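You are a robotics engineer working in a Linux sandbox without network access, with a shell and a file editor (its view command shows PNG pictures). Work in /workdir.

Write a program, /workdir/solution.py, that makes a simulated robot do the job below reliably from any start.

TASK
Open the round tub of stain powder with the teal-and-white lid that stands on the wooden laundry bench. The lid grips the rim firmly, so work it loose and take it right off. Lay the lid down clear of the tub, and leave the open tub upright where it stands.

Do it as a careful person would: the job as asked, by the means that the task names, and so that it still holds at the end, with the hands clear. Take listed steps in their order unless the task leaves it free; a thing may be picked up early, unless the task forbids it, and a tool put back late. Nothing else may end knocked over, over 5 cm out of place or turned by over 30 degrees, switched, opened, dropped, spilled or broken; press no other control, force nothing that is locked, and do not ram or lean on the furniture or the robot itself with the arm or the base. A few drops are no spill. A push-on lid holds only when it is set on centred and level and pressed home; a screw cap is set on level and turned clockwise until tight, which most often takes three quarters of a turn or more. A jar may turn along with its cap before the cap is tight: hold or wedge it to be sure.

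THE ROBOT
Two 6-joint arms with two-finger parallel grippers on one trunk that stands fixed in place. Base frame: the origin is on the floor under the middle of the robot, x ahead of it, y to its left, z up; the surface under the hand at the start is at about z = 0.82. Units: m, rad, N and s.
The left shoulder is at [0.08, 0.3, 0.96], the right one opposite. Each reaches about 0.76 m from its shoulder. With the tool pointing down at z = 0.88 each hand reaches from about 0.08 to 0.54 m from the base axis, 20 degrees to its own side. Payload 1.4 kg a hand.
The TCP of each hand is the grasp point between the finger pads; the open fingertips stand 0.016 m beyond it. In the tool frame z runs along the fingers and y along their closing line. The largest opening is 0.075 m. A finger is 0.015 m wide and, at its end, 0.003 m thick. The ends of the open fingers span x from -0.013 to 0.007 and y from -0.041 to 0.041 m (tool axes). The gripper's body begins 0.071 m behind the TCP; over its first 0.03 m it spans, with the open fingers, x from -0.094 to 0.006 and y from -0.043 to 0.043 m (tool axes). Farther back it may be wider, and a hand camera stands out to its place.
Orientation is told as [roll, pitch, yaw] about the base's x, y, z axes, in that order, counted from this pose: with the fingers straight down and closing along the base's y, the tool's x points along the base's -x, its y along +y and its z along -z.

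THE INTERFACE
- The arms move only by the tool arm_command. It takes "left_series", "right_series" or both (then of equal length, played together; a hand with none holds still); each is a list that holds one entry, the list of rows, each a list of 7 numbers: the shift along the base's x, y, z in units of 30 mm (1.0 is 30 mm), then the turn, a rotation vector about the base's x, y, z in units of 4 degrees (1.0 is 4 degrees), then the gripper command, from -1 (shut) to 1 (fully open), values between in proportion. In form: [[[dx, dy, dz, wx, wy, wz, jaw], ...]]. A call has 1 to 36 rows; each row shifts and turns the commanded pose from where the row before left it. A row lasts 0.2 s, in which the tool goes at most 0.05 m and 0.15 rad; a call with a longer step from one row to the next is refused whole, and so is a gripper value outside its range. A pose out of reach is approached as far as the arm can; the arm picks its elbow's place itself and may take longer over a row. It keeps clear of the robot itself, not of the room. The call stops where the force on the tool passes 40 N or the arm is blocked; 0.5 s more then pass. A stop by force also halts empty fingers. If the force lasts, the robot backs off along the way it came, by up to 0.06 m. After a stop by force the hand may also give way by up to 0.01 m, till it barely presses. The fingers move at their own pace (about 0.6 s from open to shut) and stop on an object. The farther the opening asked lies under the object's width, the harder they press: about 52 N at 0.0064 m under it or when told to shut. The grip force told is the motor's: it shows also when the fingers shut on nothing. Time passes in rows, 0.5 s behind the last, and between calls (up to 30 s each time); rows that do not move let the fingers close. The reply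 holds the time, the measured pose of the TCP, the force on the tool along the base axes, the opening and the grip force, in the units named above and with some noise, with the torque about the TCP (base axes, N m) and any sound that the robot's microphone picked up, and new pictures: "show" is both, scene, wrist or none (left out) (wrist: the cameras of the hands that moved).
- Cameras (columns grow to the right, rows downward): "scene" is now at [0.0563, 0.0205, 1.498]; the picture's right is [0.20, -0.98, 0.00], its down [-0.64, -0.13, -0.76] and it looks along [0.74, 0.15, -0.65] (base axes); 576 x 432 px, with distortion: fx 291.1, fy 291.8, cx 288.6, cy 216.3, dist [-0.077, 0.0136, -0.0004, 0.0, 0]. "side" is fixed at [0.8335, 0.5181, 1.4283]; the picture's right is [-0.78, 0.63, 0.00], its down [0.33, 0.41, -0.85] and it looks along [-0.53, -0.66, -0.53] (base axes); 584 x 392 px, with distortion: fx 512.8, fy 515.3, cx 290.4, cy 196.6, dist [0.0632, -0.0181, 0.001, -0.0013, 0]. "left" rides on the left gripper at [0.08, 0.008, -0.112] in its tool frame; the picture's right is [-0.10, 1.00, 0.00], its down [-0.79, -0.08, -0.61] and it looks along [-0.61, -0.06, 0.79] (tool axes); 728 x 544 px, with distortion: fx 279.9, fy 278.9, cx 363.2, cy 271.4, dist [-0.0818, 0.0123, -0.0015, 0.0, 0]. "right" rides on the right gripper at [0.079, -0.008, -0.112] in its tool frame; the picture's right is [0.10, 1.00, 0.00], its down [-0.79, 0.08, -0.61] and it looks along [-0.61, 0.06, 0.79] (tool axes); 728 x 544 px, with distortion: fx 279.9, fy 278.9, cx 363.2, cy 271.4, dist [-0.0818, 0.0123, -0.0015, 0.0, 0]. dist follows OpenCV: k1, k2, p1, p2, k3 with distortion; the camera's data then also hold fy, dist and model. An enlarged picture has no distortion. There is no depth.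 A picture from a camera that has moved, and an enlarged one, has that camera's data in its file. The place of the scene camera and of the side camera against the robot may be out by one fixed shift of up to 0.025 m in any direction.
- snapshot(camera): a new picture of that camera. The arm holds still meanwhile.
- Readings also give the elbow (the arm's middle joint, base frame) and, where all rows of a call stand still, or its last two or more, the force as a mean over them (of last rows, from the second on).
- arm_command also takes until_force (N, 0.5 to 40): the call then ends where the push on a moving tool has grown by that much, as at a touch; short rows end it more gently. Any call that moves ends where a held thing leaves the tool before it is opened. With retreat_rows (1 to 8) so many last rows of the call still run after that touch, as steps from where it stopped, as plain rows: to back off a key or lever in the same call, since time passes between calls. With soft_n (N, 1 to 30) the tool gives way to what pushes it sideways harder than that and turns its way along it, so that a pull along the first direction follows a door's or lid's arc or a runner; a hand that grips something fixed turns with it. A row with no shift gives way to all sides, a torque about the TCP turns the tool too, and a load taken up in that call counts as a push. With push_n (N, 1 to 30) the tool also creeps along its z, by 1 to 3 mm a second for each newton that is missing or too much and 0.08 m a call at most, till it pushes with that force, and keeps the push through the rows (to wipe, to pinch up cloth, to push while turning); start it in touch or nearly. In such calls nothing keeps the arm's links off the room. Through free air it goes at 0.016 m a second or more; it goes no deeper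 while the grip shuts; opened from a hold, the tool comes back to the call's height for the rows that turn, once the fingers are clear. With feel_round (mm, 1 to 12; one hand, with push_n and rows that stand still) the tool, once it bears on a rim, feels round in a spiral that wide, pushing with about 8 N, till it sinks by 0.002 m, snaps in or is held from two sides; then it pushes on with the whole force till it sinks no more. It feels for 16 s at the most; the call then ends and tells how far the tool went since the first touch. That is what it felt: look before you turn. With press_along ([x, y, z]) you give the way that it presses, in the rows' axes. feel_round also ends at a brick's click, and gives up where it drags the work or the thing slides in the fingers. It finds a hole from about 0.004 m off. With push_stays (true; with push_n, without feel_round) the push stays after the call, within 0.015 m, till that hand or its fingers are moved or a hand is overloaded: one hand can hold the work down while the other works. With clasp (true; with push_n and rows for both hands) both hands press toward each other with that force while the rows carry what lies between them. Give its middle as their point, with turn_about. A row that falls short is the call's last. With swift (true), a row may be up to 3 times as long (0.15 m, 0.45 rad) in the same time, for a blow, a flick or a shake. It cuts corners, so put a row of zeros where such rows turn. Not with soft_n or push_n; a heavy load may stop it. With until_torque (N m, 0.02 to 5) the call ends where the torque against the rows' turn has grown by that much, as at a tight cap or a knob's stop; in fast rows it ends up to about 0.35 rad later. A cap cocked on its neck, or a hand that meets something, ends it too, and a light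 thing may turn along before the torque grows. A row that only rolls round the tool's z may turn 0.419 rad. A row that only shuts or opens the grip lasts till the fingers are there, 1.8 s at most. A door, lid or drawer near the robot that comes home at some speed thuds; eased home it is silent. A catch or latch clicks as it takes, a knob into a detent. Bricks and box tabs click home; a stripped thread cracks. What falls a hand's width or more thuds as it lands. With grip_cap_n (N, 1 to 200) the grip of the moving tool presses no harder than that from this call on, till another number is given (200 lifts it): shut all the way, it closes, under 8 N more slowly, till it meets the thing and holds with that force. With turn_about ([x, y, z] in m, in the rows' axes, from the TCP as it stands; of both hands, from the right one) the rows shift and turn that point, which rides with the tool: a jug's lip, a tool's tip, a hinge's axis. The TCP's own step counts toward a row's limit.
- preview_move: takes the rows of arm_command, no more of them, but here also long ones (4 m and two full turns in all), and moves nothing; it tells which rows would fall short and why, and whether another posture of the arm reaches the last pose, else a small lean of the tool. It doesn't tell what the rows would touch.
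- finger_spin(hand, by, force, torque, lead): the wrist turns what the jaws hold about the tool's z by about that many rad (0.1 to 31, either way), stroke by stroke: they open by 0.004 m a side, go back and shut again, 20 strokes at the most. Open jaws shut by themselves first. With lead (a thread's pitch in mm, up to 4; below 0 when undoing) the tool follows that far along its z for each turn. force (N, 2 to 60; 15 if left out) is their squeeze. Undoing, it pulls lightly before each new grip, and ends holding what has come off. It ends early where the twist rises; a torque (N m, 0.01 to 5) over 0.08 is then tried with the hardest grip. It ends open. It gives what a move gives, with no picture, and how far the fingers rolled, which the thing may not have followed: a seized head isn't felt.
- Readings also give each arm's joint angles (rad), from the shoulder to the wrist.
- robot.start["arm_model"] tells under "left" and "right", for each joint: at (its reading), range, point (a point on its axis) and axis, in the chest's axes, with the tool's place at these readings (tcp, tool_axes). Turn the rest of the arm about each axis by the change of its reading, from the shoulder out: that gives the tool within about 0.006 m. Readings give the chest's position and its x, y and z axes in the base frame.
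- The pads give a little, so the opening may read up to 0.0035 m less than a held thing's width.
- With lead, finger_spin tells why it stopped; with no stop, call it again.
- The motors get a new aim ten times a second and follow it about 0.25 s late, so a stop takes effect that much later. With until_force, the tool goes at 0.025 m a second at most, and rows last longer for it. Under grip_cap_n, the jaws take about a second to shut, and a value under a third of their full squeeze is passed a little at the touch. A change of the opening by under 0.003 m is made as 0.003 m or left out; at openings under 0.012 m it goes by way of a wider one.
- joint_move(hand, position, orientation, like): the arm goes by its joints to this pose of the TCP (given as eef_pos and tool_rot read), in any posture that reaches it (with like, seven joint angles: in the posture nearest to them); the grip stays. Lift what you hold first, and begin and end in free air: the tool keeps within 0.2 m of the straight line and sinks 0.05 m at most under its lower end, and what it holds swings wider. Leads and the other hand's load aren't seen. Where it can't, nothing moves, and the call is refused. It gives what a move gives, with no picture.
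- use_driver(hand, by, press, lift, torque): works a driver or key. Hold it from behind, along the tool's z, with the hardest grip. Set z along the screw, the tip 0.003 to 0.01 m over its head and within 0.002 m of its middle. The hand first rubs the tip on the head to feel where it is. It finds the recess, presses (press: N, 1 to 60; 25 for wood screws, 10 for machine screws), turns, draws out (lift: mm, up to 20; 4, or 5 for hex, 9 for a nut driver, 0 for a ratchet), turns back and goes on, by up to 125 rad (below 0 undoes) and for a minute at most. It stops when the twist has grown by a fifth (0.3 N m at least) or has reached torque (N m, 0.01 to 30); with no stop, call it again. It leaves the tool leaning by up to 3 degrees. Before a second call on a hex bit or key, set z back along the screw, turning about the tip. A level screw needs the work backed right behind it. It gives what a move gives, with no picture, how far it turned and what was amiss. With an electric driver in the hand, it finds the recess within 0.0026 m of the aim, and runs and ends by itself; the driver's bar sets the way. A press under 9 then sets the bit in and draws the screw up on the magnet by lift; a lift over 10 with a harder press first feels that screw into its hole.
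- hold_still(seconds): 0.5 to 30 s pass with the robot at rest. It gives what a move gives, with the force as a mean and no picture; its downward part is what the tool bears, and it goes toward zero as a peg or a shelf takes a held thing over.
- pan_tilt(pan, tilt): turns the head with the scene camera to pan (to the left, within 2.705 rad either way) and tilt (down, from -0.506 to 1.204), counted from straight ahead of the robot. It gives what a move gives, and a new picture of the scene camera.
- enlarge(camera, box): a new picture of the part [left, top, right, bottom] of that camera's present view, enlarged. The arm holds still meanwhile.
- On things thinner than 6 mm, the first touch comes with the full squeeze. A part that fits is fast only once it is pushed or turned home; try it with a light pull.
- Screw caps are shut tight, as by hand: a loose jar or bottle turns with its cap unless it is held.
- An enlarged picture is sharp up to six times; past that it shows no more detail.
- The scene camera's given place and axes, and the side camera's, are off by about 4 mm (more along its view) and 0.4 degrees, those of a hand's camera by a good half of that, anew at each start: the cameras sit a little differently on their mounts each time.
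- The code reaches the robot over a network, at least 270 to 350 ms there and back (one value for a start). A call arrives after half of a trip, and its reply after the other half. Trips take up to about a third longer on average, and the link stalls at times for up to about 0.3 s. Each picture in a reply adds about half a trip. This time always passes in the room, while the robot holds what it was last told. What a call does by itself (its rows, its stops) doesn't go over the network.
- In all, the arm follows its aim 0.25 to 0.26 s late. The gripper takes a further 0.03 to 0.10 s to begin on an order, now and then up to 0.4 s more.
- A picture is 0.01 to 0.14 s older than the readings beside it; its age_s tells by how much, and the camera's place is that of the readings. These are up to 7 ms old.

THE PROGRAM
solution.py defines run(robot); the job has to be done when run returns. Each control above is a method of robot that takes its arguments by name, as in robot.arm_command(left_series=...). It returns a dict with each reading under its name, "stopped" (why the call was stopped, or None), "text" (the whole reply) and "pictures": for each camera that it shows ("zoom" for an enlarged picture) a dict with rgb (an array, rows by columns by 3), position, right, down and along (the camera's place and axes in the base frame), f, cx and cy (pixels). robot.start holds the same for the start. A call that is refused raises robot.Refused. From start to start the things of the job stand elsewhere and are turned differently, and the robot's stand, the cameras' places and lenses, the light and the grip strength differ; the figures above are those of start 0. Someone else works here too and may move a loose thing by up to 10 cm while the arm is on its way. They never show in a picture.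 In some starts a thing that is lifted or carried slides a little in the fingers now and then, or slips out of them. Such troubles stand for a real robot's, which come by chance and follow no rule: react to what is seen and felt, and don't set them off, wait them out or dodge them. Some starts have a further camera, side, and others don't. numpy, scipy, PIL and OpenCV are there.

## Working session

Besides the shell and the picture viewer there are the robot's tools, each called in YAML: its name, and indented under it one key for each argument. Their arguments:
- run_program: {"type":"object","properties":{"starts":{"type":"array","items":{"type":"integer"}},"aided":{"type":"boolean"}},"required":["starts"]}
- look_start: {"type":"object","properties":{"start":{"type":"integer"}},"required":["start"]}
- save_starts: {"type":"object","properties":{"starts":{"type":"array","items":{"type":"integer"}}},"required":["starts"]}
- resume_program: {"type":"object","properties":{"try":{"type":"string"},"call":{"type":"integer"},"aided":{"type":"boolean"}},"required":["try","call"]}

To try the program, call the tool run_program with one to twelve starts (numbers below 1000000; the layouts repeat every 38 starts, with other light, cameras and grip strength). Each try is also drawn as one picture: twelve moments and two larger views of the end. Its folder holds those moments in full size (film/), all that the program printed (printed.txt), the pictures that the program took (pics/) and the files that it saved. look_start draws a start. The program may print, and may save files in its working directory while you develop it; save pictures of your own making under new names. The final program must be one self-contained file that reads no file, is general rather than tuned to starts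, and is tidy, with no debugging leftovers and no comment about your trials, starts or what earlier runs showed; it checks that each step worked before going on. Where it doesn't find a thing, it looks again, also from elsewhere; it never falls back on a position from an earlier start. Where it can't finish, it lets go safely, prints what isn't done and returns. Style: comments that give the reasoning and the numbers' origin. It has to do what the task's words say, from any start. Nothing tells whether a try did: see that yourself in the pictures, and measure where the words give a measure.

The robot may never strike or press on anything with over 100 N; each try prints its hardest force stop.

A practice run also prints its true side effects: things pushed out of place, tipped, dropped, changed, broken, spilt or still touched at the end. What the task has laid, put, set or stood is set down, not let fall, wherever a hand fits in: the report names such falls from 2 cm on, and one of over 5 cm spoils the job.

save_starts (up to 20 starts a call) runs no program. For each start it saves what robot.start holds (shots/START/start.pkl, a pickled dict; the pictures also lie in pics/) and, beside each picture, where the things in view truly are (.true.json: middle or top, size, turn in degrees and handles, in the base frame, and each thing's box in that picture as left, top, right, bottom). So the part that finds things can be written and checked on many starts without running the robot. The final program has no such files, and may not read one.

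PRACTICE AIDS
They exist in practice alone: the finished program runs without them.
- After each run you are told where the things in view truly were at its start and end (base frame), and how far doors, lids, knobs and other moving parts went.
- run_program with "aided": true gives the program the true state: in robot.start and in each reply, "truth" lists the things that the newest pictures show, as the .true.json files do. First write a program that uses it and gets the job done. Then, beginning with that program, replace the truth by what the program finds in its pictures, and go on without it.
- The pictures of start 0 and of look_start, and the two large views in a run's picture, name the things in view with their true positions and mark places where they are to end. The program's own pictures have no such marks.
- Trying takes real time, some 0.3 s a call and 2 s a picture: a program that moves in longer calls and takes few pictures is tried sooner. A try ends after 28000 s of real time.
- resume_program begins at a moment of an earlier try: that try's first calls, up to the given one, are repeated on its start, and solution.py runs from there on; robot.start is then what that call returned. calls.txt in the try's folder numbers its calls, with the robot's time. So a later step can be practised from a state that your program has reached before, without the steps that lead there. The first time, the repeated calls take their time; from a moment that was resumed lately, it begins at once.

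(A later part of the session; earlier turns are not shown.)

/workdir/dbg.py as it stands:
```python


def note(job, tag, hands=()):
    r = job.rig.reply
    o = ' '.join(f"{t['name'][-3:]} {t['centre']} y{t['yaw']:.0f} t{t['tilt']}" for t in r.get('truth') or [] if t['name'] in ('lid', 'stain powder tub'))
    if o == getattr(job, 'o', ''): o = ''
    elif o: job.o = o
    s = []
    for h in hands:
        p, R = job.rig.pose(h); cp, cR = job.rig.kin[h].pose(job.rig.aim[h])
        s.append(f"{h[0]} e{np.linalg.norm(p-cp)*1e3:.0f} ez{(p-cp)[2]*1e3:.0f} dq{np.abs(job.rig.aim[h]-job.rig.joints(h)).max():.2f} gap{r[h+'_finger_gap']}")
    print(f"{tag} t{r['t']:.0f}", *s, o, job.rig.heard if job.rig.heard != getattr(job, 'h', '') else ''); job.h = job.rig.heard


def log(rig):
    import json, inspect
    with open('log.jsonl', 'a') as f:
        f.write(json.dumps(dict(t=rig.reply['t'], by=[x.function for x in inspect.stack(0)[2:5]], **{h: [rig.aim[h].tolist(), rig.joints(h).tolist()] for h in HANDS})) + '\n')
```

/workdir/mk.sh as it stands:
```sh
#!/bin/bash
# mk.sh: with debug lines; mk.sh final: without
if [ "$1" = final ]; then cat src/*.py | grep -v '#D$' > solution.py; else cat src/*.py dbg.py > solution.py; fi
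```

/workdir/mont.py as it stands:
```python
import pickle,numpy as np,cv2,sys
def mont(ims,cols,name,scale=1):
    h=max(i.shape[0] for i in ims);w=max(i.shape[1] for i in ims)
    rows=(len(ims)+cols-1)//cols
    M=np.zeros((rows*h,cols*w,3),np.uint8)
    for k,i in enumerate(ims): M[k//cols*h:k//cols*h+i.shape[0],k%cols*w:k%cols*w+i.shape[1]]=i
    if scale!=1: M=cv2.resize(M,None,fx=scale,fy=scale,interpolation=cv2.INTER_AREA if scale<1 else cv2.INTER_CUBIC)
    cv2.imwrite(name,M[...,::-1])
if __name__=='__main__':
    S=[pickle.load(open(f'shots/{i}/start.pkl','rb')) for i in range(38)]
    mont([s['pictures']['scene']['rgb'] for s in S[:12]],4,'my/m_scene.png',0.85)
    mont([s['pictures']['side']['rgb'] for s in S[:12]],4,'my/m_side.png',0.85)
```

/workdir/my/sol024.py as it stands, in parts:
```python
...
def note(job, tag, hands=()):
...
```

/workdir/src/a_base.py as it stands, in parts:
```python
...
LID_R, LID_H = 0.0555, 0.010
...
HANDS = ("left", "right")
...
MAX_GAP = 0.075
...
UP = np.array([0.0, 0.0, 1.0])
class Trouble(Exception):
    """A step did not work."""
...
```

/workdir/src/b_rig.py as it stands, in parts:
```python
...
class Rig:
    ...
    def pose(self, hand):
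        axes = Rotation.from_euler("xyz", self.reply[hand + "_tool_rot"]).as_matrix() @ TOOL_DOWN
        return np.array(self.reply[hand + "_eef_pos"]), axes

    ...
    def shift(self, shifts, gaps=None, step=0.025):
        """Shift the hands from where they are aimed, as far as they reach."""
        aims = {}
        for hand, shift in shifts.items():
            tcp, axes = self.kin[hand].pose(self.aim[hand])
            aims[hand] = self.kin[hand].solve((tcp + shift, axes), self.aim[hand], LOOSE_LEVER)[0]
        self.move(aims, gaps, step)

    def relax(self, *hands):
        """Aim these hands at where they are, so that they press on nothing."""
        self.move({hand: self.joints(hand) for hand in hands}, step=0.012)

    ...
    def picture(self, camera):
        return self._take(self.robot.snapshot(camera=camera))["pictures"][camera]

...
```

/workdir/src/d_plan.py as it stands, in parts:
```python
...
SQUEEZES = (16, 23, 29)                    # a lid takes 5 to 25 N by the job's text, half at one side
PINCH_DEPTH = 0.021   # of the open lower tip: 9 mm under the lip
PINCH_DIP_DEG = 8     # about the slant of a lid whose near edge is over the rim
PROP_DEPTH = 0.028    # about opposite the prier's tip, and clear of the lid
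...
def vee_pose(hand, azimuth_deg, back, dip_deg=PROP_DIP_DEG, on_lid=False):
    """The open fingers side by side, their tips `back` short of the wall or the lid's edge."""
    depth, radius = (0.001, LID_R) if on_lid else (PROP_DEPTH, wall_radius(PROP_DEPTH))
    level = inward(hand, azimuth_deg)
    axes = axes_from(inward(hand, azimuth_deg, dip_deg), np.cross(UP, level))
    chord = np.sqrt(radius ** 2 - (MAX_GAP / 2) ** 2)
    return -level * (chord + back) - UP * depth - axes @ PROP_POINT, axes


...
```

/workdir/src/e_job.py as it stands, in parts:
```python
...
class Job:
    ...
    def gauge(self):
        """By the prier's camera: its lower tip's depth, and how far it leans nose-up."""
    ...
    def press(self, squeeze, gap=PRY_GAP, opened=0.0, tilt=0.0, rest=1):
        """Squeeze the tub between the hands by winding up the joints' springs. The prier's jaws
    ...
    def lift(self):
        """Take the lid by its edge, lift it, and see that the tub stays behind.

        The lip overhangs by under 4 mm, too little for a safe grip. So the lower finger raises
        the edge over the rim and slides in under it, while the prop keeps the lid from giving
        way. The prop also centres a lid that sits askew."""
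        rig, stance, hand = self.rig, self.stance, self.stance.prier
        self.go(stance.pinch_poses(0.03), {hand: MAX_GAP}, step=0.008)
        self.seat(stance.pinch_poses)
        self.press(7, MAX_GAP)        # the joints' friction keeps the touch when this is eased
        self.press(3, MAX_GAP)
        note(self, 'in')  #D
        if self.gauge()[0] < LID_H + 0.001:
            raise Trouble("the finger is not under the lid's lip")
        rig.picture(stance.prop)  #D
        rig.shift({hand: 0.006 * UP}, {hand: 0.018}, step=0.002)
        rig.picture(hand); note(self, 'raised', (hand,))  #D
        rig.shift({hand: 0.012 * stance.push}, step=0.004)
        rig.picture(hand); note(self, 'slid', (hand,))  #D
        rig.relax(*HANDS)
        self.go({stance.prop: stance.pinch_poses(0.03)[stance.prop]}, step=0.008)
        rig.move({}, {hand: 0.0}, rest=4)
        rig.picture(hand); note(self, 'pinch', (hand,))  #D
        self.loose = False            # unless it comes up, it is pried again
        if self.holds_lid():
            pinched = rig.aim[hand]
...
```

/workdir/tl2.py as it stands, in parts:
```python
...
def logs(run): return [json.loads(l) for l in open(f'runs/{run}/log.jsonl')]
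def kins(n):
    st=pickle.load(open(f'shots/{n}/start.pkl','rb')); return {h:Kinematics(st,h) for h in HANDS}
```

View /workdir/my/v.png

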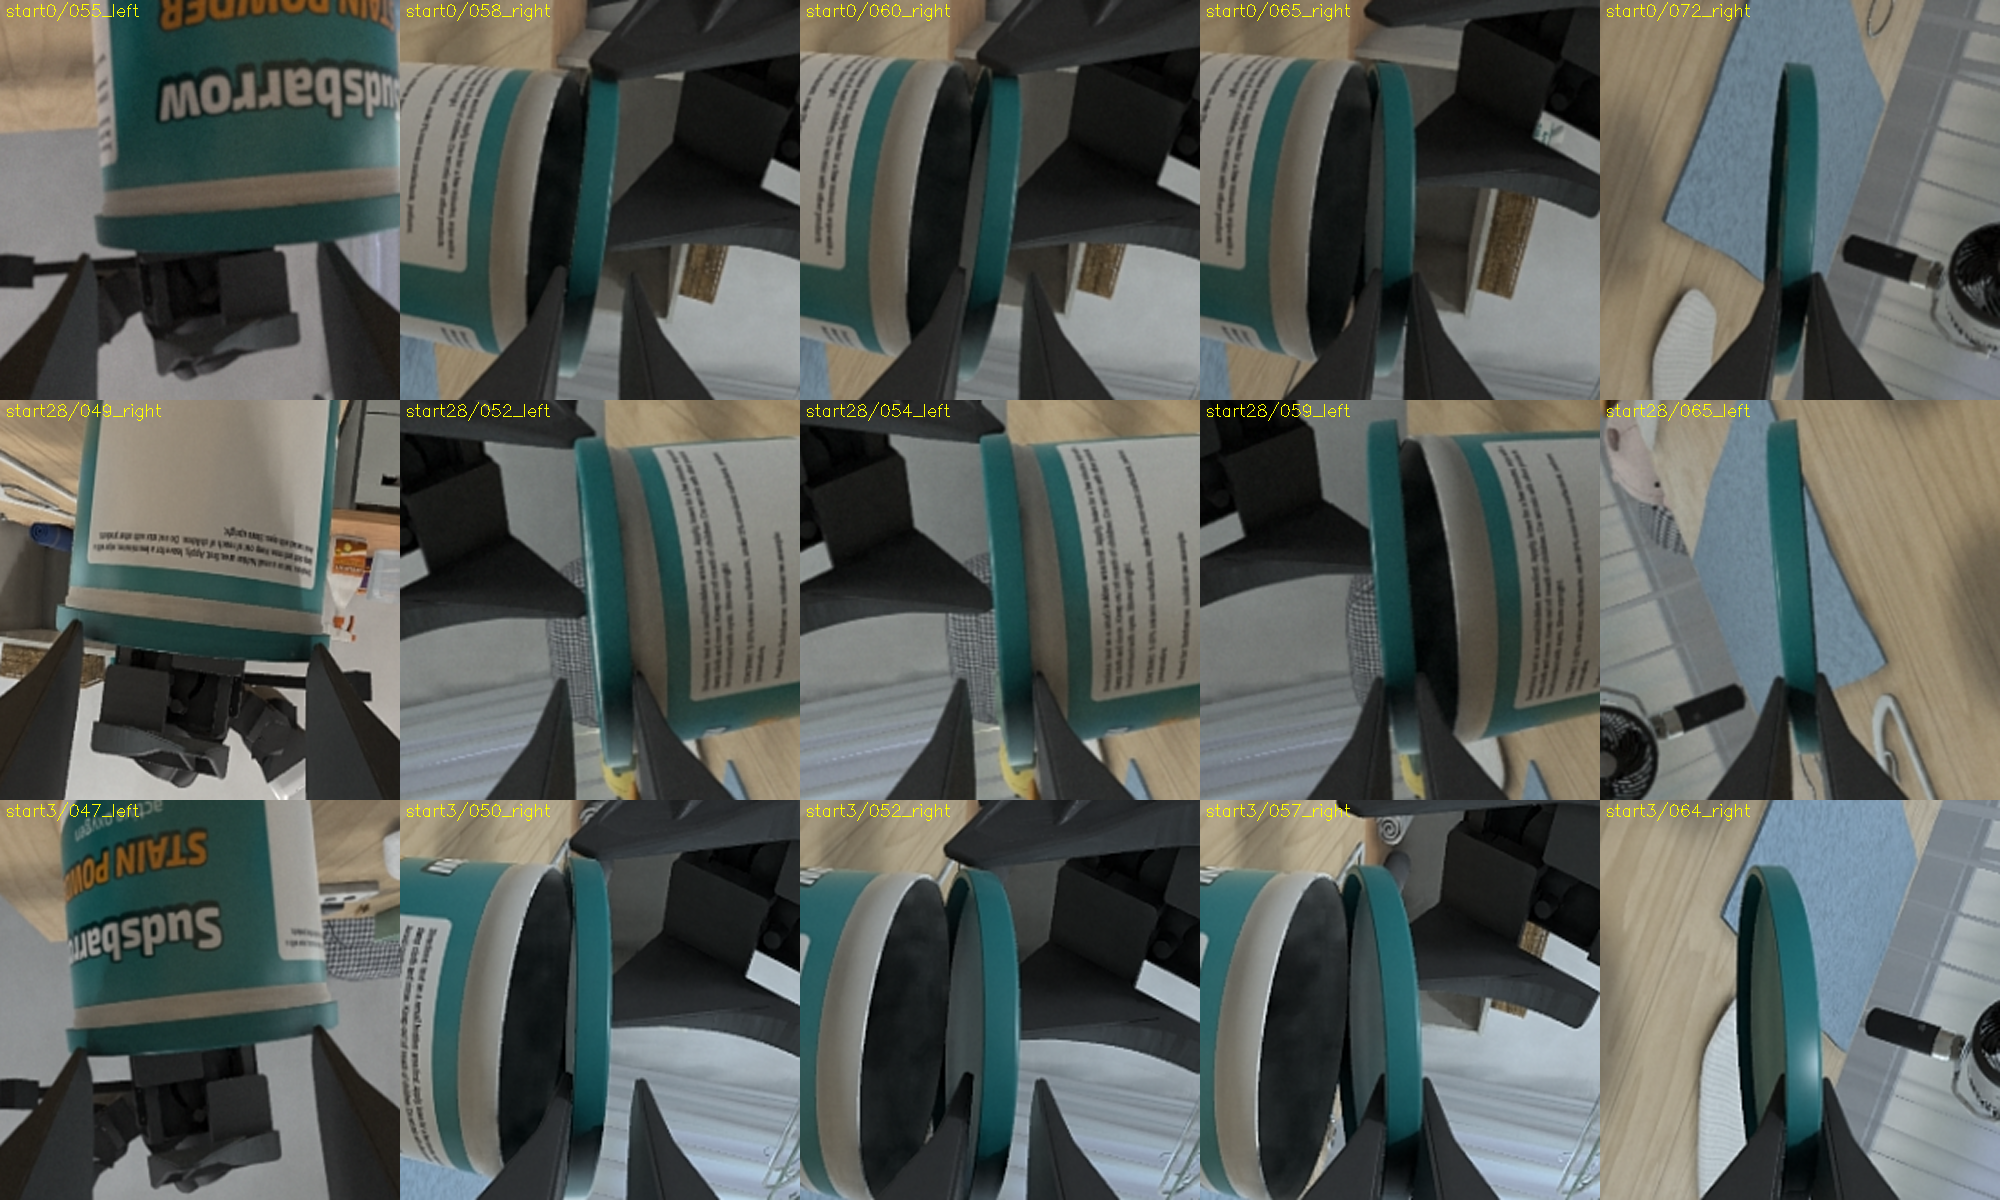

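```bash
cd /workdir && python3 - <<'E'
s=open('src/d_plan.py').read()
s=s.replace("(0.001, LID_R) if on_lid","(0.006, LID_R) if on_lid").replace("PINCH_DIP_DEG = 8 ","PINCH_DIP_DEG = 11").replace("PINCH_DEPTH = 0.021   # of the open lower tip: 9 mm under the lip","PINCH_DEPTH = 0.022   # of the open lower tip: 10 mm under the lip")
open('src/d_plan.py','w').write(s)
s=open('src/e_job.py').read()
a=s.index("        self.press(7, MAX_GAP)"); b=s.index("        rig.picture(hand); note(self, 'raised'")
s=s[:a]+'''        # A bare touch: under a press, friction would lift the tub along with the rising finger.
        self.press(5, MAX_GAP)
        rig.relax(*HANDS)
        note(self, 'in')  #D
        depth = self.gauge()[0]
        if depth < LID_H + 0.001:
            raise Trouble("the finger is not under the lid's lip")
        rig.picture(stance.prop)  #D
        # The jaws, far more exact than the arm, raise the tip to 6 mm over the rim. The hand
        # gives way by as much as its dip and the wall's taper bring the tip nearer.
        rise = depth + 0.006
        gap = max(MAX_GAP - 2 * rise, 0.015)
        give = depth * np.sin(np.radians(PINCH_DIP_DEG + 2.6))
        rig.shift({hand: (2 * rise + gap - MAX_GAP) * UP - give * stance.push}, {hand: gap}, 0.002)
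'''+s[b:]
s=s.replace("rig.shift({hand: 0.012 * stance.push}, step=0.004)","rig.shift({hand: (give + 0.01) * stance.push}, step=0.004)")
open('src/e_job.py','w').write(s)
E
./mk.sh; cat > pin.py <<'E'
import glob,cv2,sys,numpy as np
from mont import mont
ims=[]
for run in sorted(glob.glob(f'runs/{sys.argv[1]}_start*'))[:4] if len(sys.argv)<3 else [f'runs/{sys.argv[1]}_start{n}' for n in sys.argv[2:]]:
    t=open(run+'/printed.txt').read(); h='right' if '] right push' in t else 'left'; o='left' if h=='right' else 'right'
    fs=sorted(glob.glob(f'{run}/pics/*_{h}.png'))[-10:]
    fo=sorted(glob.glob(f'{run}/pics/*_{o}.png'))[-1]
    for f in [fo]+fs[1:4]+[fs[5]]:
        im=cv2.resize(cv2.imread(f)[90:300,255:475,::-1] if f!=fo else cv2.imread(f)[100:330,240:490,::-1],(330,330),interpolation=cv2.INTER_CUBIC); cv2.putText(im,f[9:-4].replace('/pics',''),(5,16),0,0.55,(255,255,0),1); ims.append(im)
mont(ims,5,'my/v.png',1)
E
```

```text
(no output)
```

run_program:
  starts: [28,41,44,47]
  aided: true

```text
start 28: the program ran to its end; ended at 122 s after 77 calls; force stops 0; side effects: none; picture: runs/028_start28/film.png
truly, at the start (base frame, m): stain powder tub middle [0.456, -0.005, 0.883], turned 105.0 degrees; lid middle [0.456, -0.005, 0.944], turned 105.0 degrees; plastic hanger middle [0.799, 0.392, 0.823], turned -91.0 degrees; drying rack remote middle [0.755, -0.423, 0.827], turned -87.0 degrees; rack up button middle [0.788, -0.413, 0.836], slid to -0.0 (shut 0.0, open 0.002); fan remote middle [0.754, -0.508, 0.827], turned -96.0 degrees; sponge middle [0.693, -0.608, 0.836]; fan remote power button middle [0.788, -0.503, 0.836], slid to -0.0 (shut 0.0, open 0.002)
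truly, at the end (base frame, m): stain powder tub middle [0.458, -0.013, 0.883], turned 107.0 degrees; lid middle [0.469, 0.168, 0.825], turned 150.0 degrees; plastic hanger middle [0.799, 0.392, 0.823], turned -91.0 degrees
truly, parts that move: rack up button slides from 0 (shut) to 2 (open) mm: -0 at the start, -0 to -0 on the way, -0 at the end; fan remote power button slides from 0 (shut) to 2 (open) mm: -0 at the start, -0 to -0 on the way, -0 at the end
start t0 tub [0.456, -0.005, 0.883] y105 t0 lid [0.456, -0.005, 0.944] y105 t0 
high t8  
standoff t11  
[0.464 0.002 0.949] left push 85 dip 0 skew 16 (array([0.012, 0.18 , 0.   ]), 40, 30)
35mm t22  
touch t32 tub [0.456, -0.006, 0.883] y105 t0 lid [0.456, -0.006, 0.944] y105 t0 
N16 t36 tub [0.456, -0.006, 0.883] y106 t0 lid [0.456, -0.006, 0.944] y106 t0 
   depth 24.3 lean -0.1
   depth 24.2 lean 4.9
opened0.004 tilt6 loose True t42 tub [0.457, -0.013, 0.887] y106 t6 lid [0.457, -0.021, 0.949] y106 t6 heard: pop
back t50 tub [0.457, -0.01, 0.883] y106 t0 lid [0.457, -0.011, 0.945] y106 t0 
touch t64 tub [0.457, -0.011, 0.883] y106 t0 lid [0.457, -0.011, 0.945] y107 t0 
in t67 tub [0.457, -0.011, 0.883] y106 t0 lid [0.457, -0.011, 0.946] y106 t0 
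   depth 22.0 lean -11.2
raised t70 l e6 ez-6 dq0.01 gap0.0192 tub [0.458, -0.013, 0.883] y106 t0 lid [0.458, -0.012, 0.949] y107 t6 
slid t72 l e4 ez0 dq0.01 gap0.0192 tub [0.458, -0.013, 0.883] y106 t0 lid [0.458, -0.013, 0.954] y107 t11 
pinch t78 l e1 ez1 dq0.01 gap0.0084 tub [0.458, -0.013, 0.883] y106 t0 lid [0.458, -0.014, 0.956] y107 t14 
lift t81 l e9 ez-9 dq0.02 gap0.0084 tub [0.458, -0.013, 0.883] y107 t0 lid [0.458, -0.015, 0.98] y107 t14 
   apart 0.04595200162654879
over t86 l e3 ez-1 dq0.01 gap0.0084 tub [0.458, -0.013, 0.883] y107 t0 lid [0.459, 0.167, 0.992] y153 t32 
-1 0 0 2 7 edge t98 l e11 ez10 dq0.03 gap0.0084 tub [0.458, -0.013, 0.883] y107 t0 lid [0.469, 0.168, 0.852] y153 t30 
open t102 l e1 ez1 dq0.00 gap0.0344 tub [0.458, -0.013, 0.883] y107 t0 lid [0.466, 0.171, 0.847] y153 t24 
0 1 0 -0 5 12 down t111 l e15 ez15 dq0.04 gap0.034 tub [0.458, -0.013, 0.883] y107 t0 lid [0.47, 0.168, 0.831] y149 t7 
out t114 l e3 ez-0 dq0.01 gap0.0344 tub [0.458, -0.013, 0.883] y107 t0 lid [0.469, 0.168, 0.825] y150 t0 
end t121  
[0.474 0.178 0.83 ]
Done: the tub is open and its lid lies on the bench.

start 41: the program ran to its end; ended at 128 s after 77 calls; force stops 0; side effects: none; picture: runs/028_start41/film.png
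truly, at the start (base frame, m): stain powder tub middle [0.556, -0.006, 0.883], turned -131.0 degrees; lid middle [0.556, -0.006, 0.944], turned -131.0 degrees; plastic hanger middle [0.793, 0.461, 0.823], turned -87.0 degrees; drying rack remote middle [0.797, -0.355, 0.827], turned -83.0 degrees; sponge middle [0.747, -0.542, 0.836]; fan remote middle [0.802, -0.439, 0.827], turned -92.0 degrees
truly, at the end (base frame, m): stain powder tub middle [0.555, -0.007, 0.883], turned -131.0 degrees; lid middle [0.562, -0.177, 0.825], turned -168.0 degrees; drying rack remote middle [0.797, -0.355, 0.827], turned -83.0 degrees; rack up button middle [0.83, -0.343, 0.836], slid to -0.0 (shut 0.0, open 0.002); fan remote middle [0.802, -0.439, 0.827], turned -92.0 degrees; sponge middle [0.747, -0.542, 0.836]
truly, parts that move: rack light button slides from 0 (shut) to 2 (open) mm: -0 at the start, -0 to -0 on the way, -0 at the end; rack stop button slides from 0 (shut) to 2 (open) mm: -0 at the start, -0 to -0 on the way, -0 at the end; rack up button slides from 0 (shut) to 2 (open) mm: -0 at the start, -0 to -0 on the way, -0 at the end
start t0 tub [0.556, -0.006, 0.883] y-131 t0 lid [0.556, -0.006, 0.944] y-131 t0 
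high t8  
standoff t12  
[ 0.578 -0.01   0.949] right push 80 dip -6 skew 24 (array([ 0.  , -0.18,  0.  ]), 40, 30)
35mm t22  
touch t33  
N16 t37  
   depth 23.4 lean 5.9
opened0.016 tilt0 loose True t45 tub [0.556, -0.006, 0.883] y-131 t0 lid [0.556, -0.006, 0.946] y-131 t1 heard: pop
back t54 tub [0.555, -0.007, 0.883] y-131 t0 lid [0.555, -0.007, 0.945] y-131 t0 
touch t68 tub [0.555, -0.007, 0.883] y-131 t0 lid [0.555, -0.008, 0.945] y-130 t0 
in t71 tub [0.555, -0.008, 0.883] y-131 t0 lid [0.555, -0.008, 0.945] y-129 t0 
   depth 13.3 lean -10.1
raised t75 r e3 ez-1 dq0.01 gap0.0367 tub [0.555, -0.007, 0.883] y-131 t0 lid [0.555, -0.007, 0.951] y-130 t9 
slid t77 r e5 ez1 dq0.01 gap0.0367 tub [0.555, -0.007, 0.883] y-131 t0 lid [0.555, -0.006, 0.953] y-130 t10 
pinch t83 r e2 ez0 dq0.00 gap0.0087 tub [0.555, -0.007, 0.883] y-131 t0 lid [0.555, -0.004, 0.959] y-131 t18 
lift t86 r e14 ez-13 dq0.02 gap0.0087 tub [0.555, -0.007, 0.883] y-131 t0 lid [0.556, -0.004, 0.98] y-131 t18 
   apart 0.0498275470457971
over t92 r e6 ez-5 dq0.02 gap0.0087 tub [0.555, -0.007, 0.883] y-131 t0 lid [0.549, -0.175, 0.981] y-174 t36 
1 1 2 6 10 edge t104 r e13 ez12 dq0.02 gap0.0087 tub [0.555, -0.007, 0.883] y-131 t0 lid [0.56, -0.177, 0.851] y-173 t30 
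open t108 r e1 ez-0 dq0.00 gap0.0336 tub [0.555, -0.007, 0.883] y-131 t0 lid [0.558, -0.179, 0.846] y-172 t23 
-1 -0 0 0 3 11 down t117 r e14 ez12 dq0.02 gap0.0333 tub [0.555, -0.007, 0.883] y-131 t0 lid [0.563, -0.177, 0.829] y-168 t5 
out t121 r e6 ez-3 dq0.02 gap0.0336 tub [0.555, -0.007, 0.883] y-131 t0 lid [0.562, -0.177, 0.825] y-168 t0 
end t127  
[ 0.58  -0.186  0.83 ]
Done: the tub is open and its lid lies on the bench.

start 44: the program ran to its end; ended at 231 s after 135 calls; force stops 0; side effects: stain tub was pushed out of place; picture: runs/028_start44/film.png
truly, at the start (base frame, m): stain powder tub middle [0.61, -0.122, 0.883], turned 72.0 degrees; lid middle [0.61, -0.122, 0.944], turned 72.0 degrees; rack light button middle [0.723, -0.436, 0.836], slid to -0.0 (shut 0.0, open 0.002); rack down button middle [0.748, -0.437, 0.836], slid to -0.0 (shut 0.0, open 0.002); drying rack remote middle [0.764, -0.445, 0.827], turned -90.0 degrees; fan swing button middle [0.743, -0.519, 0.836], slid to -0.0 (shut 0.0, open 0.002); plastic hanger middle [0.861, 0.365, 0.823], turned -94.0 degrees; fan remote middle [0.757, -0.529, 0.827], turned -99.0 degrees; fan speed button middle [0.767, -0.523, 0.836], slid to -0.0 (shut 0.0, open 0.002); sponge middle [0.69, -0.625, 0.836]
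truly, at the end (base frame, m): stain powder tub middle [0.646, -0.085, 0.883], turned 67.0 degrees; lid middle [0.639, -0.273, 0.825], turned 42.0 degrees; rack light button middle [0.723, -0.436, 0.836], slid to -0.0 (shut 0.0, open 0.002); rack down button middle [0.748, -0.437, 0.836], slid to -0.0 (shut 0.0, open 0.002); drying rack remote middle [0.764, -0.445, 0.827], turned -90.0 degrees; fan remote middle [0.757, -0.529, 0.827], turned -99.0 degrees; sponge middle [0.69, -0.625, 0.836]; sock middle [0.901, -0.337, 0.825], its own corners (two of the hem, then the upper outer ends) [[0.768, -0.197, 0.829], [0.831, -0.394, 0.822], [1.075, -0.435, 0.823], [1.081, -0.355, 0.825]], the middle of its top edge [0.855, -0.313, 0.822], 100% lying open; clothes peg middle [0.889, -0.606, 0.825], turned -74.0 degrees
truly, parts that move: rack light button slides from 0 (shut) to 2 (open) mm: -0 at the start, -0 to -0 on the way, -0 at the end; rack down button slides from 0 (shut) to 2 (open) mm: -0 at the start, -0 to -0 on the way, -0 at the end; fan swing button slides from 0 (shut) to 2 (open) mm: -0 at the start, -0 to -0 on the way, -0 at the end; fan speed button slides from 0 (shut) to 2 (open) mm: -0 at the start, -0 to -0 on the way, -0 at the end; fan remote power button slides from 0 (shut) to 2 (open) mm: -0 at the start, -0 to -0 on the way, -0 at the end; rack stop button slides from 0 (shut) to 2 (open) mm: -0 at the start, -0 to -0 on the way, -0 at the end; rack up button slides from 0 (shut) to 2 (open) mm: -0 at the start, -0 to -0 on the way, -0 at the end; peg jaw turns from 0 (shut) to 16 (open) degrees: -0 at the start, -0 to -0 on the way, -0 at the end
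push 70 dip -6 skew 32 (array([ 0.  , -0.18,  0.  ]), 40, 30)
35mm t22  
touch t35 tub [0.611, -0.122, 0.883] y72 t0 lid [0.611, -0.122, 0.944] y72 t0 
N16 t39 tub [0.61, -0.12, 0.883] y70 t0 lid [0.61, -0.12, 0.944] y70 t0 
   depth 26.5 lean 5.5
opened0.016 tilt0 loose True t47 tub [0.611, -0.119, 0.883] y70 t0 lid [0.61, -0.119, 0.946] y70 t1 heard: pop
back t56 tub [0.611, -0.12, 0.883] y68 t0 lid [0.611, -0.12, 0.945] y68 t0 
touch t75 tub [0.618, -0.114, 0.883] y66 t0 lid [0.618, -0.115, 0.945] y72 t0 
in t79 tub [0.619, -0.111, 0.883] y67 t0 lid [0.619, -0.111, 0.945] y72 t0 
   depth 10.7 lean -10.5
Hitch: the finger is not under the lid's lip
high t92  
standoff t94  
[ 0.614 -0.104  0.949] right push 70 dip -6 skew 32 (array([ 0.  , -0.18,  0.  ]), 40, 30)
35mm t103  
touch t122 tub [0.629, -0.107, 0.883] y67 t0 lid [0.633, -0.109, 0.948] y74 t5 
in t126 tub [0.631, -0.104, 0.883] y68 t0 lid [0.633, -0.106, 0.948] y72 t4 
   depth 7.0 lean -9.7
Hitch: the finger is not under the lid's lip
high t138 tub [0.631, -0.104, 0.883] y68 t0 lid [0.634, -0.106, 0.948] y71 t5 
standoff t141  
[ 0.63  -0.098  0.949] right push 70 dip -6 skew 40 (array([ 0.  , -0.18,  0.  ]), 40, 30)
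35mm t152  
touch t170 tub [0.64, -0.091, 0.883] y65 t0 lid [0.645, -0.098, 0.948] y72 t6 
in t174 tub [0.642, -0.089, 0.883] y66 t0 lid [0.648, -0.1, 0.948] y75 t7 
   depth 25.3 lean -11.0
raised t177 r e6 ez-5 dq0.02 gap0.0156 tub [0.644, -0.084, 0.883] y66 t0 lid [0.652, -0.095, 0.951] y75 t1 
slid t180 r e7 ez6 dq0.01 gap0.0156 tub [0.645, -0.083, 0.883] y67 t0 lid [0.65, -0.094, 0.958] y74 t8 
pinch t185 r e9 ez9 dq0.02 gap0.0075 tub [0.646, -0.085, 0.883] y67 t0 lid [0.652, -0.094, 0.964] y73 t15 
lift t188 r e10 ez-10 dq0.02 gap0.0075 tub [0.646, -0.085, 0.883] y67 t0 lid [0.651, -0.094, 0.978] y73 t17 
   apart 0.04777392046025698
over t193 r e8 ez-8 dq0.02 gap0.0075 tub [0.646, -0.085, 0.883] y67 t0 lid [0.648, -0.264, 0.988] y44 t37 
-0 -0 -0 -0 3 9 edge t206 r e19 ez18 dq0.03 gap0.0075 tub [0.646, -0.085, 0.883] y67 t0 lid [0.643, -0.269, 0.856] y42 t35 
open t210 r e1 ez0 dq0.01 gap0.0337 tub [0.646, -0.085, 0.883] y67 t0 lid [0.64, -0.272, 0.85] y42 t28 
-1 -1 0 0 1 3 11 down t220 r e21 ez20 dq0.03 gap0.0333 tub [0.646, -0.085, 0.883] y67 t0 lid [0.642, -0.273, 0.835] y45 t11 
out t224 r e11 ez5 dq0.03 gap0.0333 tub [0.646, -0.085, 0.883] y67 t0 lid [0.639, -0.273, 0.825] y42 t0 
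end t231  
[ 0.63  -0.266  0.83 ]
Done: the tub is open and its lid lies on the bench.

start 47: the program ran to its end; ended at 129 s after 81 calls; force stops 0; side effects: none; picture: runs/028_start47/film.png
truly, at the start (base frame, m): stain powder tub middle [0.462, -0.053, 0.883], turned -31.0 degrees; lid middle [0.462, -0.053, 0.944], turned -31.0 degrees; plastic hanger middle [0.781, 0.42, 0.823], turned -88.0 degrees; drying rack remote middle [0.773, -0.395, 0.827], turned -84.0 degrees; rack stop button middle [0.781, -0.386, 0.836], slid to -0.0 (shut 0.0, open 0.002); rack up button middle [0.806, -0.384, 0.836], slid to -0.0 (shut 0.0, open 0.002); fan remote middle [0.776, -0.48, 0.827], turned -93.0 degrees; sponge middle [0.72, -0.582, 0.836]
truly, at the end (base frame, m): stain powder tub middle [0.464, -0.067, 0.883], turned -39.0 degrees; lid middle [0.473, 0.103, 0.825], turned 16.0 degrees; plastic hanger middle [0.781, 0.42, 0.823], turned -88.0 degrees
truly, parts that move: rack stop button slides from 0 (shut) to 2 (open) mm: -0 at the start, -0 to -0 on the way, -0 at the end; rack up button slides from 0 (shut) to 2 (open) mm: -0 at the start, -0 to -0 on the way, -0 at the end; rack light button slides from 0 (shut) to 2 (open) mm: -0 at the start, -0 to -0 on the way, -0 at the end; rack down button slides from 0 (shut) to 2 (open) mm: -0 at the start, -0 to -0 on the way, -0 at the end
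start t0 tub [0.462, -0.053, 0.883] y-31 t0 lid [0.462, -0.053, 0.944] y-31 t0 
high t8  
standoff t11  
[ 0.474 -0.05   0.949] left push 90 dip -4 skew 16 (array([0.006, 0.18 , 0.   ]), 40, 30)
35mm t21  
touch t32 tub [0.462, -0.056, 0.883] y-32 t0 lid [0.462, -0.056, 0.944] y-32 t0 
N16 t35 tub [0.462, -0.057, 0.883] y-32 t0 lid [0.462, -0.057, 0.944] y-32 t0 
   depth 30.1 lean 2.7
   depth 30.0 lean 9.0
opened0.012 tilt3 loose True t45 tub [0.459, -0.062, 0.889] y-34 t10 lid [0.457, -0.072, 0.951] y-33 t10 heard: pop
back t53 tub [0.459, -0.058, 0.883] y-35 t0 lid [0.459, -0.058, 0.945] y-34 t0 
touch t69 tub [0.462, -0.067, 0.883] y-38 t0 lid [0.462, -0.066, 0.945] y-33 t0 
in t72 tub [0.462, -0.068, 0.883] y-38 t0 lid [0.463, -0.067, 0.946] y-33 t0 
   depth 16.7 lean -14.3
raised t76 l e2 ez-0 dq0.02 gap0.0301 tub [0.464, -0.068, 0.883] y-39 t0 lid [0.464, -0.07, 0.953] y-34 t10 
slid t78 l e5 ez4 dq0.02 gap0.0301 tub [0.464, -0.068, 0.883] y-39 t0 lid [0.462, -0.071, 0.956] y-32 t14 
pinch t84 l e1 ez-1 dq0.01 gap0.0086 tub [0.464, -0.067, 0.883] y-39 t0 lid [0.463, -0.073, 0.962] y-31 t18 
lift t86 l e10 ez-10 dq0.02 gap0.0086 tub [0.464, -0.067, 0.883] y-39 t0 lid [0.463, -0.073, 0.986] y-31 t18 
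   apart 0.05364216276603096
over t92 l e4 ez-2 dq0.02 gap0.0086 tub [0.464, -0.067, 0.883] y-39 t0 lid [0.464, 0.097, 0.998] y21 t31 
-1 -1 -1 -1 2 6 edge t105 l e11 ez10 dq0.02 gap0.0086 tub [0.464, -0.067, 0.883] y-39 t0 lid [0.473, 0.102, 0.851] y21 t29 
open t109 l e1 ez0 dq0.00 gap0.0336 tub [0.464, -0.067, 0.883] y-39 t0 lid [0.471, 0.103, 0.845] y20 t22 
-1 -1 -1 -0 4 11 down t118 l e16 ez15 dq0.03 gap0.0333 tub [0.464, -0.067, 0.883] y-39 t0 lid [0.474, 0.103, 0.83] y16 t6 
out t122 l e5 ez1 dq0.02 gap0.0336 tub [0.464, -0.067, 0.883] y-39 t0 lid [0.473, 0.103, 0.825] y16 t0 
end t128  
[0.484 0.108 0.83 ]
Done: the tub is open and its lid lies on the bench.
```

```bash
cd /workdir && cat > t7.py <<'E'
from tl2 import *
def show(run,n,t0,t1,hands=HANDS):
    K=kins(n%38);L=logs(run)
    for h in hands:
        print(run,h)
        for l in L:
            if not t0<=l['t']<=t1: continue
            a,q=map(np.array,l[h]); p,R=K[h].pose(q); pa,Ra=K[h].pose(a)
            print(f"{l['t']:.0f} {'/'.join(l['by'][:3]):18s}",q.round(2),((a-q)*1e3).round(0).astype(int),(p*1e3).round(0).astype(int),((p-pa)*1e3).round(0).astype(int))
show('028_start44',44,52,80)
show('028_start41',41,52,72,['right'])
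show('028_start47',47,52,72,['left'])
E
python3 t7.py; ls runs/028_start44/pics | grep png | head -30 | tr '\n' ' '
```

```text
028_start44 left
52 press/pry/work     [ 0.41  1.08  0.92  0.07  0.66 -0.28] [ 41   1   6 -12 -71   8] [601 -68 909] [26 26 -3]
54 press/pry/work     [ 0.4   1.09  0.91  0.07  0.66 -0.28] [  2  -8   9 -19 -20  -2] [604 -67 910] [ 2  3 -5]
56 go/go/pry          [ 0.37  1.01  1.06  0.02  0.61 -0.31] [ -6 -22  18  -9  -9 -10] [595 -43 907] [ 0 -3 -9]
61 go/go/lift         [ 0.38  1.21  0.36  0.8   0.7  -0.55] [-5 -7 30 -6  4 -9] [599 -33 948] [ 0 -4  6]
63 go/go/seat         [ 0.4   1.26  0.28  0.78  0.73 -0.5 ] [  2  25 -44   6   7   2] [601 -49 942] [-3  2  1]
64 go/go/seat         [ 0.4   1.26  0.28  0.78  0.73 -0.5 ] [  1  49 -78   8   7   0] [601 -50 943] [-5  2  3]
65 go/go/seat         [ 0.41  1.22  0.36  0.72  0.74 -0.49] [  -2  113 -192   70    0   -6] [603 -52 945] [-5  1  8]
66 go/go/seat         [ 0.4   1.25  0.36  0.7   0.74 -0.49] [  -4  152 -309  155   -5  -11] [606 -53 932] [ 0 -2  0]
68 go/go/seat         [ 0.4   1.26  0.43  0.73  0.73 -0.5 ] [  -5  181 -398  207   -4  -10] [591 -46 895] [-2 -2 -8]
69 go/go/seat         [ 0.4   1.3   0.35  0.82  0.73 -0.5 ] [  -6  163 -319  170   -2   -9] [584 -44 886] [ 1 -5  5]
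75 seat/lift/work     [ 0.41  1.29  0.36  0.75  0.74 -0.47] [   0  154 -329  167    1    4] [592 -52 898] [ 1  0 -4]
77 press/lift/work    [ 0.42  1.29  0.33  0.73  0.76 -0.45] [ 37   0 -92  19 -72   0] [596 -59 912] [ 17  28 -36]
79 relax/lift/work    [ 0.42  1.26  0.41  0.7   0.76 -0.45] [  6  28 -73  38  -5   2] [598 -54 906] [ 2  4 -5]
028_start44 right
52 press/pry/work     [-0.08  1.26  1.24 -1.29  0.29  1.99] [ 35   6  -6 -14  28   9] [ 610 -172  925] [  1 -18  -2]
54 press/pry/work     [-0.08  1.27  1.23 -1.3   0.29  1.99] [  6   0   1 -13  12   4] [ 610 -173  924] [-1 -3 -2]
56 go/go/pry          [-0.11  1.27  1.26 -1.41  0.27  2.05] [ -5  12   7 -13 -10   5] [ 601 -190  925] [3 2 8]
61 go/go/lift         [-0.11  0.98  1.1   0.21  0.28  0.95] [-2 -6 -2  6  6 -6] [ 606 -192  966] [-1  1 -3]
63 go/go/seat         [-0.08  0.98  1.09  0.14  0.31  1.02] [ 3  7 -8 -6  6  2] [ 612 -174  970] [-2 -1  1]
64 go/go/seat         [-0.08  0.98  1.07  0.15  0.32  1.02] [  4   8   3 -16   8   3] [ 615 -173  973] [-1 -2  5]
65 go/go/seat         [-0.08  0.98  1.08  0.12  0.33  1.03] [ 4  8 10 -3  1 -1] [ 617 -173  971] [ 1 -2  7]
66 go/go/seat         [-0.08  0.98  1.09  0.14  0.33  1.02] [ 5  9  4 -3 -6  1] [ 615 -173  967] [ 2 -3  5]
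68 go/go/seat         [-0.08  0.99  1.08  0.14  0.32  1.03] [ 5  2  9 -6 -5 -3] [ 615 -172  967] [ 2 -3  3]
69 go/go/seat         [-0.08  0.99  1.08  0.15  0.32  1.02] [  5  -5  16 -16  -5  -1] [ 615 -173  967] [ 3 -3  1]
75 seat/lift/work     [-0.05  1.01  0.98  0.34  0.37  0.92] [13  9 13 -9 14 -4] [ 616 -161  966] [ 1 -7 10]
77 press/lift/work    [-0.04  1.01  0.97  0.33  0.38  0.92] [ 29  10   0 -12   5  -1] [ 616 -156  966] [  3 -16   5]
79 relax/lift/work    [-0.05  1.02  0.96  0.35  0.38  0.92] [  2  -3  15 -11   0   2] [ 618 -158  968] [ 1 -1  2]
028_start41 right
52 press/pry/work     [ 0.13  1.18  1.42 -1.44  0.33  1.93] [ 5 -6 -1 -1 10  1] [548 -62 929] [-1 -3 -4]
54 go/go/pry          [ 0.09  1.19  1.45 -1.53  0.29  2.  ] [-2  6 11 -2 -1 -1] [545 -84 928] [2 1 6]
60 go/go/lift         [ 0.09  0.8   1.47 -0.13  0.3   1.02] [  2 -19 -10  11   8  -5] [542 -88 965] [ -2  -1 -10]
61 go/go/seat         [ 0.12  0.81  1.44 -0.17  0.34  1.07] [ 7  0 -9 -8  6  6] [546 -69 973] [-1 -4 -3]
63 go/go/seat         [ 0.13  0.81  1.43 -0.18  0.35  1.08] [  7  -1  -6 -13   7   7] [547 -65 976] [-1 -4 -3]
68 seat/lift/work     [ 0.15  0.82  1.37 -0.07  0.39  1.  ] [13 12 -6 -3 15  1] [551 -56 975] [ 0 -7  5]
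69 press/lift/work    [ 0.15  0.82  1.36 -0.06  0.38  1.  ] [ 32   9   4 -20   9   6] [551 -55 976] [  6 -16   5]
71 relax/lift/work    [ 0.15  0.82  1.36 -0.05  0.39  0.99] [ 4  1 -1 -5 -1  6] [552 -57 975] [ 1 -2  0]
028_start47 left
53 go/go/pry          [ 0.25  0.88  1.75 -0.92  0.25  1.39] [ -1 -19  10  -4   1  -2] [470  19 928] [ 1 -1 -6]
58 go/go/lift         [ 0.24  0.7   1.61 -0.04  0.29  0.91] [  0 -22   6 -10  14   1] [469  25 963] [-1  0 -7]
60 go/go/seat         [ 0.28  0.7   1.61 -0.13  0.33  0.98] [  5  -7   0 -15  14   6] [469   6 967] [-1  3 -3]
61 go/go/seat         [ 0.28  0.7   1.6  -0.14  0.35  0.99] [  7 -13   5 -20  12   9] [472   4 968] [ 0  3 -5]
62 go/go/seat         [ 0.29  0.7   1.6  -0.13  0.34  0.98] [  8 -20  12 -29  12  15] [471   3 968] [ 1  4 -7]
64 go/go/seat         [ 0.29  0.7   1.6  -0.14  0.35  0.98] [  8 -22  19 -30  11  22] [472   3 971] [ 3  3 -6]
69 seat/lift/work     [0.32 0.71 1.5  0.04 0.43 0.95] [ 26   9  -5 -30   8   8] [476 -13 973] [ 4 12  1]
71 press/lift/work    [0.32 0.72 1.48 0.06 0.41 0.94] [ 42  14  -5 -36   7   2] [476 -14 973] [ 9 19  3]
000_left.png 000_right.png 000_scene.png 000_side.png 001_scene.png 003_scene.png 006_scene.png 008_left.png 009_right.png 012_left.png 013_right.png 019_left.png 020_right.png 025_right.png 038_left.png 039_right.png 049_left.png 050_right.png 055_right.png 060_scene.png 062_scene.png 064_left.png 065_right.png 068_left.png 069_right.png 079_left.png 080_right.png 085_right.png 090_scene.png 092_scene.png 
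```

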